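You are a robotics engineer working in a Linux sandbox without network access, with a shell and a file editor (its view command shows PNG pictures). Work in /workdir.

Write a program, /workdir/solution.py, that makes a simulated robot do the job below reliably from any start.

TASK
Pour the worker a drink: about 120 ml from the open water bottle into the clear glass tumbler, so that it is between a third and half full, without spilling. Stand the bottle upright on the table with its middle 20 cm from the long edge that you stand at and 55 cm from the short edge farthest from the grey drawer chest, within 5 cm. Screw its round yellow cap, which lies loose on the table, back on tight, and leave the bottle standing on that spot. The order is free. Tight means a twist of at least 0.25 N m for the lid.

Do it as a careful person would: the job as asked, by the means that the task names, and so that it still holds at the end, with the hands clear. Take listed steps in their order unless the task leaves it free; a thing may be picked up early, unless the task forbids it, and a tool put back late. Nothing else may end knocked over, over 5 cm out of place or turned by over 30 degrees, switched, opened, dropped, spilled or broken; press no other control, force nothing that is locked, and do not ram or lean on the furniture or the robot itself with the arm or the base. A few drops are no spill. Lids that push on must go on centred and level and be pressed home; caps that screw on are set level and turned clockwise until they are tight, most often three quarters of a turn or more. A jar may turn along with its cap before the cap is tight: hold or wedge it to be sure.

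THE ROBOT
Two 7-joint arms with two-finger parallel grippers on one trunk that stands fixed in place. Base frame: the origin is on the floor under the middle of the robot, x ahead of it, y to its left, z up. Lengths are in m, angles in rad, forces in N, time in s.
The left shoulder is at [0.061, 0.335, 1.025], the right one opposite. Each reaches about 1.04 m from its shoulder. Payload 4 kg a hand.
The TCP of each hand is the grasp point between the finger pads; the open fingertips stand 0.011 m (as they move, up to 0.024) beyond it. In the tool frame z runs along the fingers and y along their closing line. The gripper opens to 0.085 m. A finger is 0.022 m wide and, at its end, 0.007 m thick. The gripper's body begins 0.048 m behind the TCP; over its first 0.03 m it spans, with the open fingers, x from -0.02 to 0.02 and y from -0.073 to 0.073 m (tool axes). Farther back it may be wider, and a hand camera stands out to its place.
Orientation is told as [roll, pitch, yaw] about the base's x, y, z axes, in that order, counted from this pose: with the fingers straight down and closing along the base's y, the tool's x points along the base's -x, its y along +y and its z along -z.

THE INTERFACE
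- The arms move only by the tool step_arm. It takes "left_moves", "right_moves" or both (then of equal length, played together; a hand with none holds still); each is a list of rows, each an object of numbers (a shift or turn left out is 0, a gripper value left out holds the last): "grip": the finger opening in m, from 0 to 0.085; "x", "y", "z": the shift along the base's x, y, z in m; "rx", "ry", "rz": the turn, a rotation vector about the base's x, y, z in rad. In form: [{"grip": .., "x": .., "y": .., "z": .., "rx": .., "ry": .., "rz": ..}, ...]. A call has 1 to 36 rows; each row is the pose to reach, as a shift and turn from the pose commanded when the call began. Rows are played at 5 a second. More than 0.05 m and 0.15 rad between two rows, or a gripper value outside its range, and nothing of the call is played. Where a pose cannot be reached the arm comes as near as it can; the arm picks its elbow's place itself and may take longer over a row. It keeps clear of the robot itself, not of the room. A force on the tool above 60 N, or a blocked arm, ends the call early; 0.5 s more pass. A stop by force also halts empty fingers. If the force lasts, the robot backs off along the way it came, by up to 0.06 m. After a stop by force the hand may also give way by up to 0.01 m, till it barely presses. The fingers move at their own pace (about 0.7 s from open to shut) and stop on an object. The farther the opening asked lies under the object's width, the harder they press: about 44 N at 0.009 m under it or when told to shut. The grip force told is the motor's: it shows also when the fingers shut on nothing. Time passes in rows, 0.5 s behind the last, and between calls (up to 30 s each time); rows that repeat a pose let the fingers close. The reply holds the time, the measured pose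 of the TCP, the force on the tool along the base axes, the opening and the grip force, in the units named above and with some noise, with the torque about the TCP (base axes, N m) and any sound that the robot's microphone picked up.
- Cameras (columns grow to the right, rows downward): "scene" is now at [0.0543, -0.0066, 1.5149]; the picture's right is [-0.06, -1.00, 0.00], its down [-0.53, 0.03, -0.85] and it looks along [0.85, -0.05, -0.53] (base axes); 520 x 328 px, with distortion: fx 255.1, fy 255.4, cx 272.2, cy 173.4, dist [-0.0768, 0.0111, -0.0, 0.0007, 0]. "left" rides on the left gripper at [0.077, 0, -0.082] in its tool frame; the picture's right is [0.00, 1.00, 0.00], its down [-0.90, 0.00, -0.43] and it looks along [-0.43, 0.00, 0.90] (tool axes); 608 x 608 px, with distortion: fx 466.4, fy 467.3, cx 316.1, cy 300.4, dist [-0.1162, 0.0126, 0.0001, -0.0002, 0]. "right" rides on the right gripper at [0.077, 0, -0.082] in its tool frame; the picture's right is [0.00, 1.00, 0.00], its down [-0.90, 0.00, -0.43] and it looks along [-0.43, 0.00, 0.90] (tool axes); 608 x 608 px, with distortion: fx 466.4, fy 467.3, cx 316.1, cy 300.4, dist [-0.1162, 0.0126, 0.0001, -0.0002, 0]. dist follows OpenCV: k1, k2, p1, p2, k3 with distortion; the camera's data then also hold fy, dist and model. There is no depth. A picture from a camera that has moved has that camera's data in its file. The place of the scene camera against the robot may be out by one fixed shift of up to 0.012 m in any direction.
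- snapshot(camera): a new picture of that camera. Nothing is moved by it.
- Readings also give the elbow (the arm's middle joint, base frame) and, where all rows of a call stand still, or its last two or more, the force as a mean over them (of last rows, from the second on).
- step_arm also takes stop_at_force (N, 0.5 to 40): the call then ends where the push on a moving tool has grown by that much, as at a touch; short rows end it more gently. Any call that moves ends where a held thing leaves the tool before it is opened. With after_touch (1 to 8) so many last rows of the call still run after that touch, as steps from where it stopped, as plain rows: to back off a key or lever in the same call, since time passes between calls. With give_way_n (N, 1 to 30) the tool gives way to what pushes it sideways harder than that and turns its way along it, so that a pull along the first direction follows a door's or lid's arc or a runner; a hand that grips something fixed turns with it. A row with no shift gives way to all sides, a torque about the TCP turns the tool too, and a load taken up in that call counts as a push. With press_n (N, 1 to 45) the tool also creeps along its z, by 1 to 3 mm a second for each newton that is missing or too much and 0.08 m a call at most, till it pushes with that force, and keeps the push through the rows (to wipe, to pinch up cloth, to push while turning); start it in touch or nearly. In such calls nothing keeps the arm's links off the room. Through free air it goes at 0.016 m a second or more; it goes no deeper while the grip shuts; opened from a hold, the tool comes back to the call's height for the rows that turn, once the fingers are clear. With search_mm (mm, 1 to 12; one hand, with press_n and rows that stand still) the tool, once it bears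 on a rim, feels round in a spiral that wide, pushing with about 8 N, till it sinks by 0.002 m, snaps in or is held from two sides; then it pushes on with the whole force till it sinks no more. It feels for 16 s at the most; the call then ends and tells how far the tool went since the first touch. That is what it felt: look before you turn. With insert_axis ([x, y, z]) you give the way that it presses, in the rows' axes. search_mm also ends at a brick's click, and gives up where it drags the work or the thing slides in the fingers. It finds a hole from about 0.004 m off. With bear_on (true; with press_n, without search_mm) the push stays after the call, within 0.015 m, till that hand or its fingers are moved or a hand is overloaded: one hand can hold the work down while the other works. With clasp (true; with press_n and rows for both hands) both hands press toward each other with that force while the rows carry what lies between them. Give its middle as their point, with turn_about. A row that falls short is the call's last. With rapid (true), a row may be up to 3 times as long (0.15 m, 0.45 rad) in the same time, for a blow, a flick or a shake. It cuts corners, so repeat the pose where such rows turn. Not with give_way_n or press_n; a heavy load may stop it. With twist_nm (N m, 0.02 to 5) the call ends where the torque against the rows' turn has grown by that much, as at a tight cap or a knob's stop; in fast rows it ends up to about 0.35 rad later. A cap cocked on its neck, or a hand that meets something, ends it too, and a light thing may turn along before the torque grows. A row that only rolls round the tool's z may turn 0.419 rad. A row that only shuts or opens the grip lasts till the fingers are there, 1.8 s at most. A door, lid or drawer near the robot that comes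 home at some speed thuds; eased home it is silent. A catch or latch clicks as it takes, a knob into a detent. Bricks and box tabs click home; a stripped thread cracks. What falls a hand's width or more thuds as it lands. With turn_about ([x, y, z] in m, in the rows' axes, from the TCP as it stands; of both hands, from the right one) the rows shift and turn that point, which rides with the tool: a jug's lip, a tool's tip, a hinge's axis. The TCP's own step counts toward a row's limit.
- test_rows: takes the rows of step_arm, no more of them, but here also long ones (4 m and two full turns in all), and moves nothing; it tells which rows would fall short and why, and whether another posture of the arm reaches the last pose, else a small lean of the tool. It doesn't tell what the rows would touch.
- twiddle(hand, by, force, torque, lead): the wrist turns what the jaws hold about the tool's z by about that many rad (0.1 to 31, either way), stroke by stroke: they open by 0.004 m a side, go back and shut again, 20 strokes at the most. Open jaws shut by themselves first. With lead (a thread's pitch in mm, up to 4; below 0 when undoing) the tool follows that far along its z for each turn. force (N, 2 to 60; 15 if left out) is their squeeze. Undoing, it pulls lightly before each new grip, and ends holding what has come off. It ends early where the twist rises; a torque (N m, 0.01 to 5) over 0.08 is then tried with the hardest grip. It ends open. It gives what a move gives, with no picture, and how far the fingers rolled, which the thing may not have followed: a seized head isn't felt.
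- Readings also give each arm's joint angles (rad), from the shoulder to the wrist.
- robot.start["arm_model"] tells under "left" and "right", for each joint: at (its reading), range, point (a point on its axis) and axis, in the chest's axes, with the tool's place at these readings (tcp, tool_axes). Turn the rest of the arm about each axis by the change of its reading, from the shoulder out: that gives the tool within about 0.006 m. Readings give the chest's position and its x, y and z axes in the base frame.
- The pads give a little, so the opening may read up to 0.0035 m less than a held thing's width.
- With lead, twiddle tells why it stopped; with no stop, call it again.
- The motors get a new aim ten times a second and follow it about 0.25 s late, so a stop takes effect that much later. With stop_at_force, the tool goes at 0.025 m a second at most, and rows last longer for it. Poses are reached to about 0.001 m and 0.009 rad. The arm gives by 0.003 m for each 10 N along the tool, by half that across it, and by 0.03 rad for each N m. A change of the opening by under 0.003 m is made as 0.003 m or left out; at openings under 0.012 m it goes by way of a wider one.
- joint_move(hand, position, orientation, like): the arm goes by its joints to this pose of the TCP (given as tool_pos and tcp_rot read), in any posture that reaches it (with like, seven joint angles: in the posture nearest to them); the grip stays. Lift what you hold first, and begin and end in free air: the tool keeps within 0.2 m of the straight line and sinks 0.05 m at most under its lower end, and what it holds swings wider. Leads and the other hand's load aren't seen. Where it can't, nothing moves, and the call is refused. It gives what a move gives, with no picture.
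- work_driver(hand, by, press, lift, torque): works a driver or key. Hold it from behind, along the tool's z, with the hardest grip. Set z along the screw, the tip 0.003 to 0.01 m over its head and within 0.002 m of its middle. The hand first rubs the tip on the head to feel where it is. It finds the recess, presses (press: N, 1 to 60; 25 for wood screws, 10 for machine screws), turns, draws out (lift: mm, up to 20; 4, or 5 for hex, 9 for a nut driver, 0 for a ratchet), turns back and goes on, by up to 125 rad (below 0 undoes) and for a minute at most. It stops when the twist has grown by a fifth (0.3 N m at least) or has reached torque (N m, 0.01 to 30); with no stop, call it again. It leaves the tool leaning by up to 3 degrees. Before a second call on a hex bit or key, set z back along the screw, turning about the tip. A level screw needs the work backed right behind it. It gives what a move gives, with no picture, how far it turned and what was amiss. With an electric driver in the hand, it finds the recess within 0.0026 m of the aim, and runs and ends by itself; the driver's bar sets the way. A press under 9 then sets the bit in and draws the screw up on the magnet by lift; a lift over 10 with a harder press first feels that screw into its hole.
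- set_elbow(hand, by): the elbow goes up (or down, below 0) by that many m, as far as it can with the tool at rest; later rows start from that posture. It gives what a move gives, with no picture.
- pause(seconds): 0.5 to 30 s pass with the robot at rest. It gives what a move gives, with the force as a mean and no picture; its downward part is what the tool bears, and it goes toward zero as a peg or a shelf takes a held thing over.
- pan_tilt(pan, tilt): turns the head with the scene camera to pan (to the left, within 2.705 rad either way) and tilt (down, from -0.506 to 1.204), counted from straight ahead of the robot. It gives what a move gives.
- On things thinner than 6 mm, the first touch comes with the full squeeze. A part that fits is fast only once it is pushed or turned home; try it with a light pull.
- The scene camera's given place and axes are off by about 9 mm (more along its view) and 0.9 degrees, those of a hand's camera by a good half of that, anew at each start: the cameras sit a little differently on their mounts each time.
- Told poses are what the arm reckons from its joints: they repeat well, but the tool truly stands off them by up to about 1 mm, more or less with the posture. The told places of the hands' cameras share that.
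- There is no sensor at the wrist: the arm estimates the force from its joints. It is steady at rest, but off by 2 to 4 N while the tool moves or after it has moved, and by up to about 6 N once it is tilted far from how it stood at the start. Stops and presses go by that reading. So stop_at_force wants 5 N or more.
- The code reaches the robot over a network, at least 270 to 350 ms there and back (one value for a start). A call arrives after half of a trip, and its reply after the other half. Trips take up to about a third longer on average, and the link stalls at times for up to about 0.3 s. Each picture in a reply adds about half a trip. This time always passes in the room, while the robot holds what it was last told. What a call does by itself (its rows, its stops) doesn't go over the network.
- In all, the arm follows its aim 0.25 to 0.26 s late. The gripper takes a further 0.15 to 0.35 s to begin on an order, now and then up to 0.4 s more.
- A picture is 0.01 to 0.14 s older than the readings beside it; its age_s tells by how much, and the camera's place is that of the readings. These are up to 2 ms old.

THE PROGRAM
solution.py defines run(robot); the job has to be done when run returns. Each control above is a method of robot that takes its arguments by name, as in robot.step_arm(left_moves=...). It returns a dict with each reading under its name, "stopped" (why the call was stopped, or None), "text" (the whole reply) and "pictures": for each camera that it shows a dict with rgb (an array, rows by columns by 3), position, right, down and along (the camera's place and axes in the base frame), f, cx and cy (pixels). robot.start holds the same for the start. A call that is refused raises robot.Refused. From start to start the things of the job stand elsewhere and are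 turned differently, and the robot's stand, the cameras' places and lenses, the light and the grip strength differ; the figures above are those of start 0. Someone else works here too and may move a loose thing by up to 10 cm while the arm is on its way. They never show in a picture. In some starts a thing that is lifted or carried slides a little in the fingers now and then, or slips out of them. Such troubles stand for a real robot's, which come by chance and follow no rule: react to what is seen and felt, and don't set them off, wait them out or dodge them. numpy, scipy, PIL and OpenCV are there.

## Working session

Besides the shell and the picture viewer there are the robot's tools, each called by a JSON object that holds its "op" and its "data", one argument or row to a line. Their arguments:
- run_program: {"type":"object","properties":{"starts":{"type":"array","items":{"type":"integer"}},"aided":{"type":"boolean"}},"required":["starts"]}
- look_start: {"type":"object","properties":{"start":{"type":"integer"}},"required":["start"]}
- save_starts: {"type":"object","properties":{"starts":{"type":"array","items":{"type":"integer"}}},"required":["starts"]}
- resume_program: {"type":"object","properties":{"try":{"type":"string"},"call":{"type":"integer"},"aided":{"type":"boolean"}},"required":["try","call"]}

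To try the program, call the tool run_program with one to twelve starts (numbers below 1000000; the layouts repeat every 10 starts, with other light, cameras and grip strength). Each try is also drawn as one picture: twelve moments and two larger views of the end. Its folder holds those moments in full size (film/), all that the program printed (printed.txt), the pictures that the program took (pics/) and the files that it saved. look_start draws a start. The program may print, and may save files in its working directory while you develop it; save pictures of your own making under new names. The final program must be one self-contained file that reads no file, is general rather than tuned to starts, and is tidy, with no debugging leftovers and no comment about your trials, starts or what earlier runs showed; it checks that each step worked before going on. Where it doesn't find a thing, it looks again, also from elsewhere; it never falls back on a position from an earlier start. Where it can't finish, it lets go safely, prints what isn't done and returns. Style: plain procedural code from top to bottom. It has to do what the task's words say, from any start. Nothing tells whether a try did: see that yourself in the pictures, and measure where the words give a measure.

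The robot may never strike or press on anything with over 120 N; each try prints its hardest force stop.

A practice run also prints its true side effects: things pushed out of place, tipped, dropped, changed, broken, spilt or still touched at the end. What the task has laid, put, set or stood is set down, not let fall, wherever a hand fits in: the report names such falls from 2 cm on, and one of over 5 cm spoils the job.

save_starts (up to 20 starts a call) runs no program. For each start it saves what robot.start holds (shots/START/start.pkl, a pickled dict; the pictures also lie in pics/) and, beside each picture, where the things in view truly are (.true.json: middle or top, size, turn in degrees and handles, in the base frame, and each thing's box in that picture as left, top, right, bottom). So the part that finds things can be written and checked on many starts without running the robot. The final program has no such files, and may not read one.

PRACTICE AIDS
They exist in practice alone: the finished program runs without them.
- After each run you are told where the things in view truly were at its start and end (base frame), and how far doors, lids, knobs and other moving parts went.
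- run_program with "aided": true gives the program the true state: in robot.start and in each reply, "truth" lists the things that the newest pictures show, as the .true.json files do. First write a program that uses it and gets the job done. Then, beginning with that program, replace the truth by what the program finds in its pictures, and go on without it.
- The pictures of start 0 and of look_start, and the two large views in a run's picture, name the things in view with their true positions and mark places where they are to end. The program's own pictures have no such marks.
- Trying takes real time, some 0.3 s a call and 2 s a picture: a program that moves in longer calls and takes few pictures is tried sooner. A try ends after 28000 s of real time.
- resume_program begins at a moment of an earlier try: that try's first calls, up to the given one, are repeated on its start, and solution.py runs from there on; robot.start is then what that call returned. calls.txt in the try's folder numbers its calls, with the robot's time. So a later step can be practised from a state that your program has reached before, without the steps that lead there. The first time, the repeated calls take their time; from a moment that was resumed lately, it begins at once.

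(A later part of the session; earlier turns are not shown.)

View /workdir/runs/027_start5546/film.png

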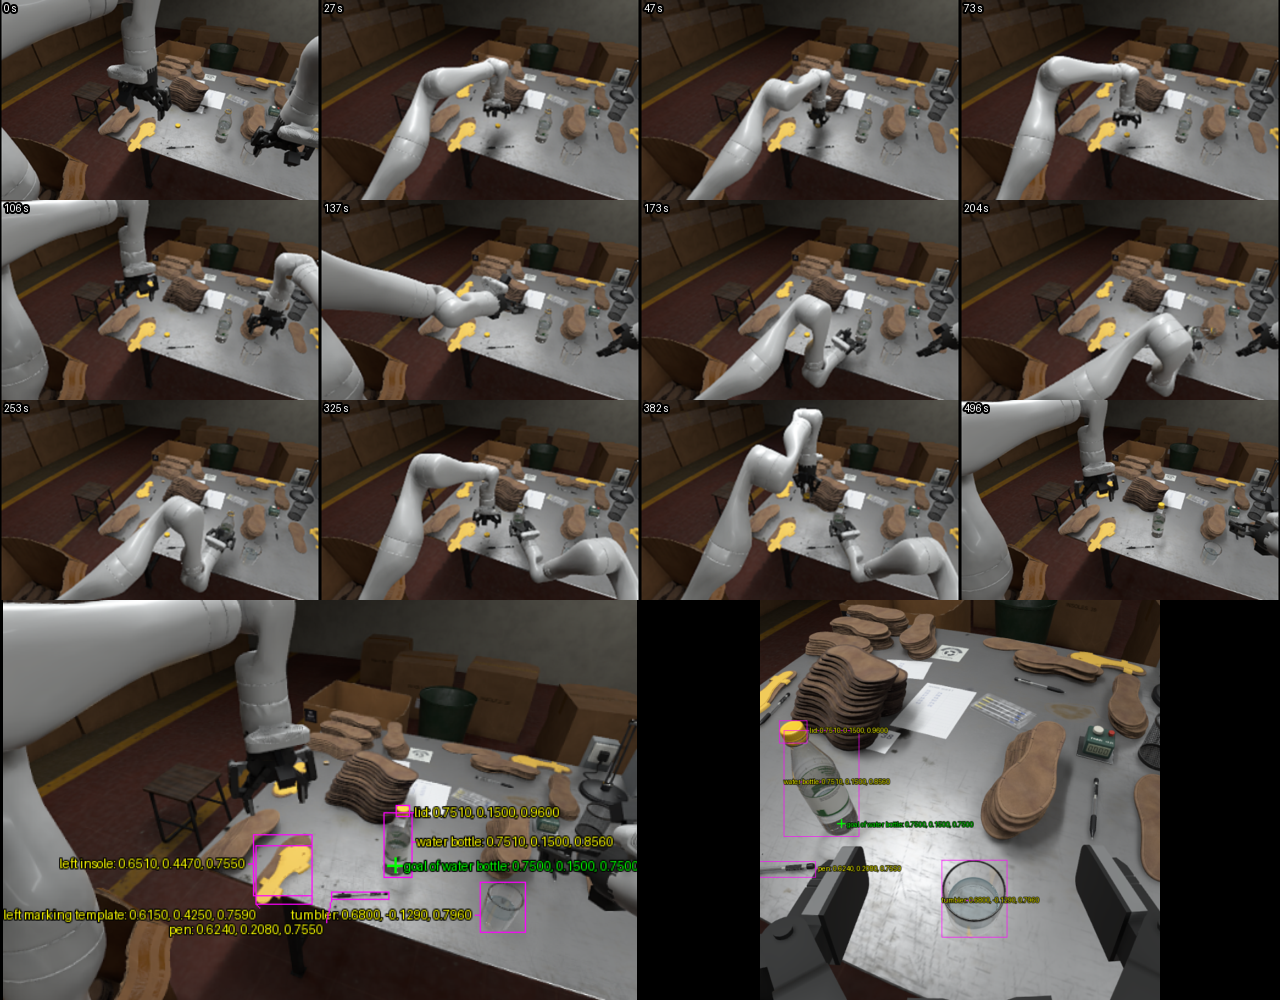

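```bash
cd /workdir && python3 dev/audit.py 'runs/027*' | cut -c1-400; cat dev/audit.py | head -50; cat dev/sheet.py; grep -n "def carry_bottle" -A45 solution.py
```

```text
start3317 ^^s7^3wFb7wb3w24bwb8FGBBs4p^B7^3B7G
start5540 ^^s7^3wFb3Fb5wb3w25bwb6FGBBs4p^B7^3B7G
start5541 ^^s3^3wFb3Fb3Fb7wb3wFb6wb3w24bwb7FGBBs3pp^B7^3B7G
start5542 ^^s7^3wFb6wb3w21bwb7FGBBs4p^B6^3B6G
start5543 ^^s7^3wFb3Fb6wb3w25bwb8FGBBs4p^GB8^3B6G
start5544 ^^s7^3wFb7wb3w24bwb8FGBBs4p^B7^3B7G
start5545 ^^s7^3wFb5wb3w24bwFb8FGBBs4p^B6^3B6G
start5546 ^^s7^3wFb3Fb5wb3w24bwb6FGBBs4p^BGB8^3B6G
start5547 ^^s7^3wFb7wb3w22bwb8FGBBs4p^B6^3B6G
start5548 ^^s7^3wFb12wb3w25bwb6FGBBs4p^B6^3B6G
start5549 ^^s7^3wFb6wb3w23bwb7FGBBs4p^B6^3B6G
start5557 ^^s7^3wFb7wb3w25bwb9FGBBs4p^B6^3B6G
(400, 640, 3)
import sys,glob,os,json,cv2,numpy as np
tiles=[];ends=[]
for run in sorted(glob.glob(sys.argv[1])):
    seq='';watch=None;ev=[]
    for p in sorted(glob.glob(run+'/pics/*.json')):
        n,h=os.path.basename(p)[:-5].split('_')
        if h=='scene' or n=='000' or 'true' in h: continue
        m=json.load(open(p)); z=m['position'][2]; dip=np.arcsin(-m['along'][2]); lev=abs(m['right'][2])<0.05
        if lev and abs(dip-0.894)<0.04 and abs(z-1.055)<0.02: c='F'      # far look at the bottle
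        elif h=='right' and abs(dip-0.7)<0.03 and abs(z-1.007)<0.01: c='w'; watch=p
        elif dip<0.5: c='b'
        elif h=='left' and z<0.885 : c='p'                                # close look before/after a pick
        elif h=='left' and z<1.05: c='s'
        else: c='^'
        seq+=c.upper() if (h=='right' and c=='b') else ('G' if h=='right' and c=='F' else c)
    import re
    print(run[9:],re.sub(r'(.)\1{2,}',lambda m:'%s%d'%(m.group(1),len(m.group(0))),seq))
    im=cv2.imread(watch[:-4]+'png')[170:450,176:456].copy(); cv2.putText(im,run[-3:],(4,18),0,0.6,(0,255,0),2); tiles.append(im)
    ends.append(sorted(glob.glob(run+'/film/*'))[-1])
while len(tiles)%6: tiles.append(np.zeros_like(tiles[0]))
cv2.imwrite('/tmp/a.png',np.vstack([np.hstack(tiles[i:i+6]) for i in range(0,len(tiles),6)]))
E2=[cv2.imread(e) for e in ends]; print(E2[0].shape)
E2=[cv2.resize(e,(520,328)) for e in E2]
while len(E2)%3: E2.append(np.zeros_like(E2[0]))
cv2.imwrite('/tmp/b.png',np.vstack([np.hstack(E2[i:i+3]) for i in range(0,len(E2),3)]))
# contact sheet of a run's own pictures: RUN from_call to_call [hand] [size] [cols]
import sys,glob,os,cv2,numpy as np
run,a,b=sys.argv[1],int(sys.argv[2]),int(sys.argv[3]); hand=sys.argv[4] if len(sys.argv)>4 else ''
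S=int(sys.argv[5]) if len(sys.argv)>5 else 200; C=int(sys.argv[6]) if len(sys.argv)>6 else 8
T={int(l.split()[0]):l.split()[1] for l in open(run+'/calls.txt')}
ims=[]
for p in sorted(glob.glob(run+'/pics/*%s.png'%hand)):
    n=int(os.path.basename(p).split('_')[0])
    if a<=n<=b:
        im=cv2.resize(cv2.imread(p),(S,S),interpolation=cv2.INTER_AREA)
        cv2.putText(im,'%d%s %s'%(n,os.path.basename(p).split('_')[1][0],T.get(n,'')),(3,14),0,0.45,(0,255,0),1); ims.append(im)
while len(ims)%C: ims.append(np.zeros_like(ims[0]))
cv2.imwrite('/tmp/a.png',np.vstack([np.hstack(ims[i:i+C]) for i in range(0,len(ims),C)]))
865:def carry_bottle(job, hand, foot, yaw=None):
866-    """Brings the bottle upright to just above a place, taking it anew if it slips."""
867-    yaw = side_approach(job, hand, foot) if yaw is None else yaw
868-    for _ in range(8):
869-        if job.carrier is None:
870-            grasp_bottle(job, hand)
871-        if (carry_through(job, [upright_pose(job, held_foot(job), hand_yaw(job, hand), CARRY_HEIGHT)])
872-                and carry_through(job, route(job, hand, *upright_pose(job, foot, yaw, CARRY_HEIGHT)))):
873-            job.bottle = held_foot(job)
874-            return
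875-        stand_bottle(job)
876-        release_bottle(job, hand)
877-    raise Unable('the bottle could not be carried')
878-
879-
880-def put_bottle(job, hand, foot):
881-    """Stands the bottle on a place and keeps hold of it."""
882-    carry_bottle(job, hand, foot)
883-    stand_bottle(job)
884-
885-
886-def leave_bottle(job, hand):
887-    """Stands the bottle on its spot, lets go and checks that it is there."""
888-    for _ in range(3):
889-        put_bottle(job, hand, goal_spot(job))
890-        release_bottle(job, hand)
891-        place = sight_bottle(job, hand, hand_yaw(job, hand), 0.14, 0.20, 0.45)
892-        if place is None:
893-            look_again(job, 'bottle')
894-        else:
895-            job.bottle = place
896-        if apart(job.bottle, goal_spot(job)) < 0.02:
897-            stand_by(job, hand)
898-            return
899-    raise Unable('the bottle does not stand on its spot')
900-
901-
902-def room_for_cap(job, foot):
903-    """How far a bottle there stays from the left hand's way to the cap and from the capping spot."""
904-    way = job.cap + np.linspace(0, 0.25, 11)[:, None] * heading(bearing(job.cap, job.shoulder['left']))
905-    return min(apart(foot, way).min() + 0.02, apart(foot, job.capping_spot))
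906-
907-
908-def move_bottle_aside(job):
909-    def cost(place):
910-        crowding = max(0.17 - room_for_cap(job, place), 0) + max(0.17 - apart(place, job.glass), 0)
```

```bash
cd /workdir && python3 dev/sheet.py runs/027_start5541 45 190 left 200 8 && cp /tmp/a.png /tmp/s5541.png; python3 dev/sheet.py runs/027_start5546 205 262 right 220 7 && cp /tmp/a.png /tmp/s5546.png
```

```text
(no output)
```

View /tmp/s5541.png

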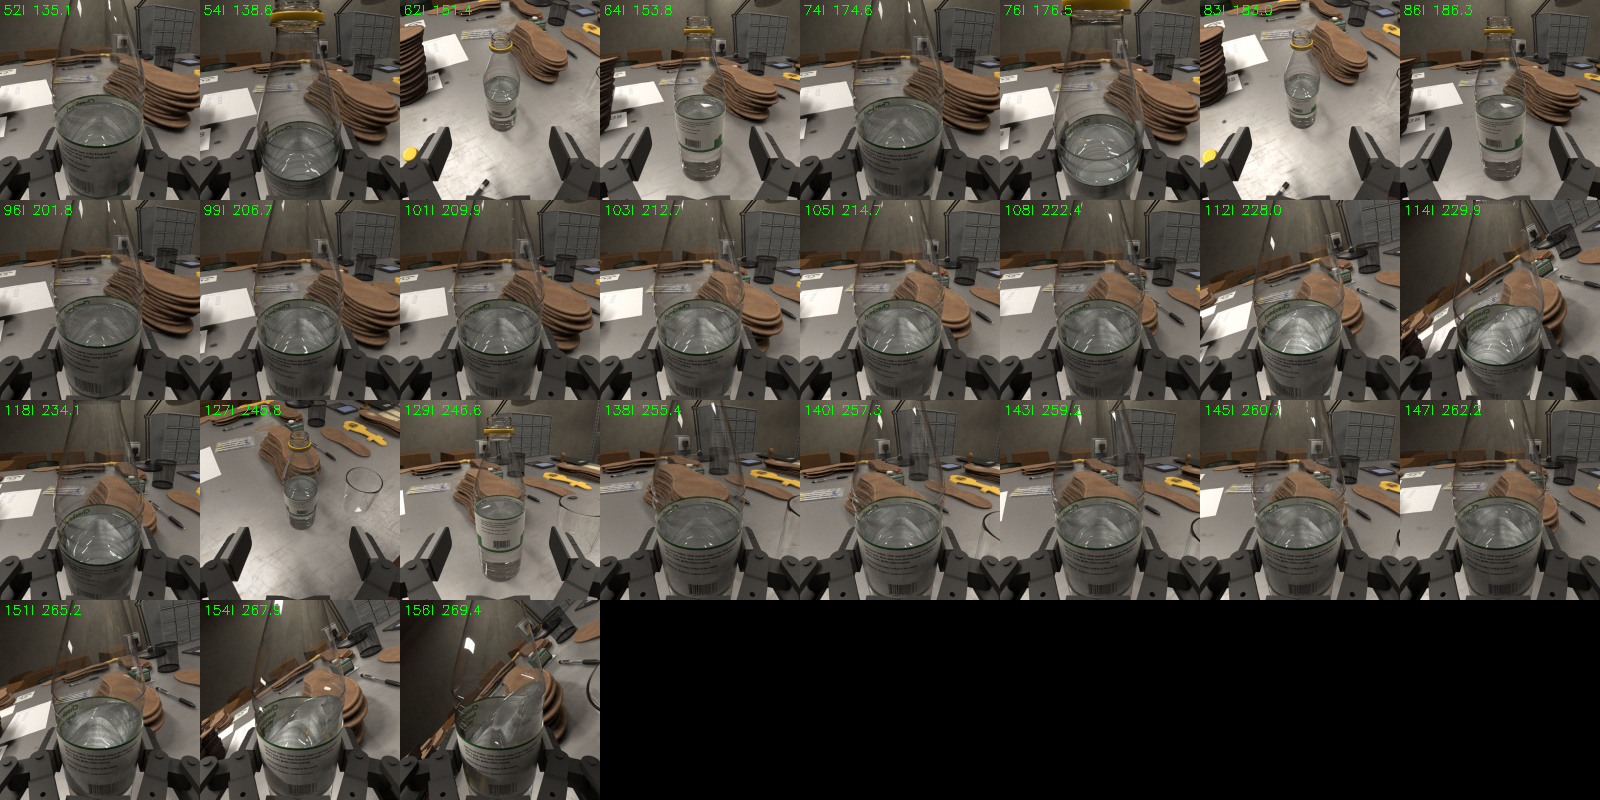

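View /tmp/s5546.png

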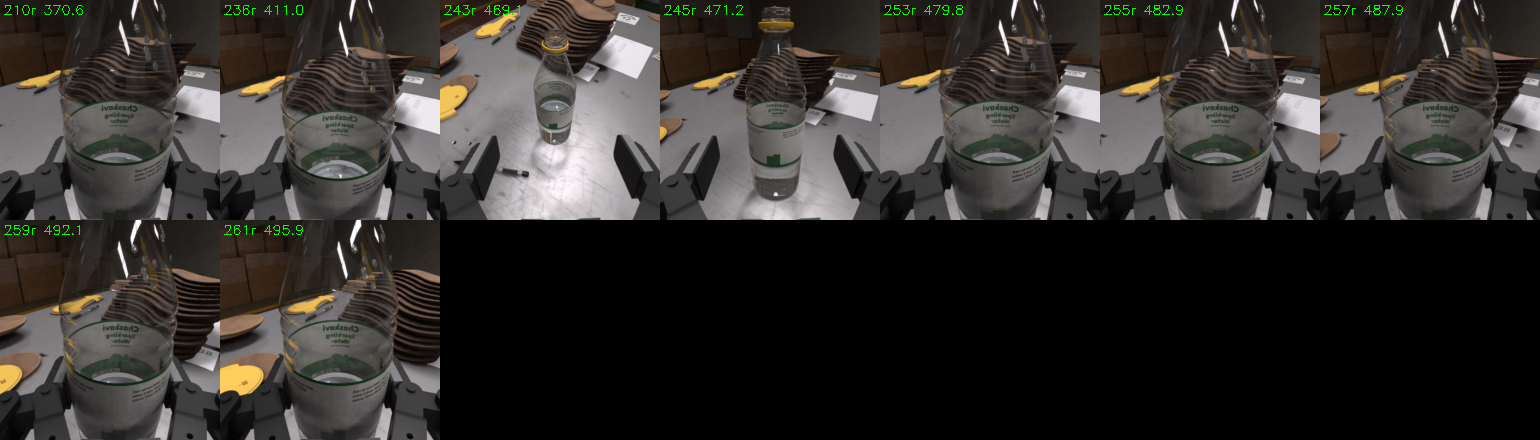

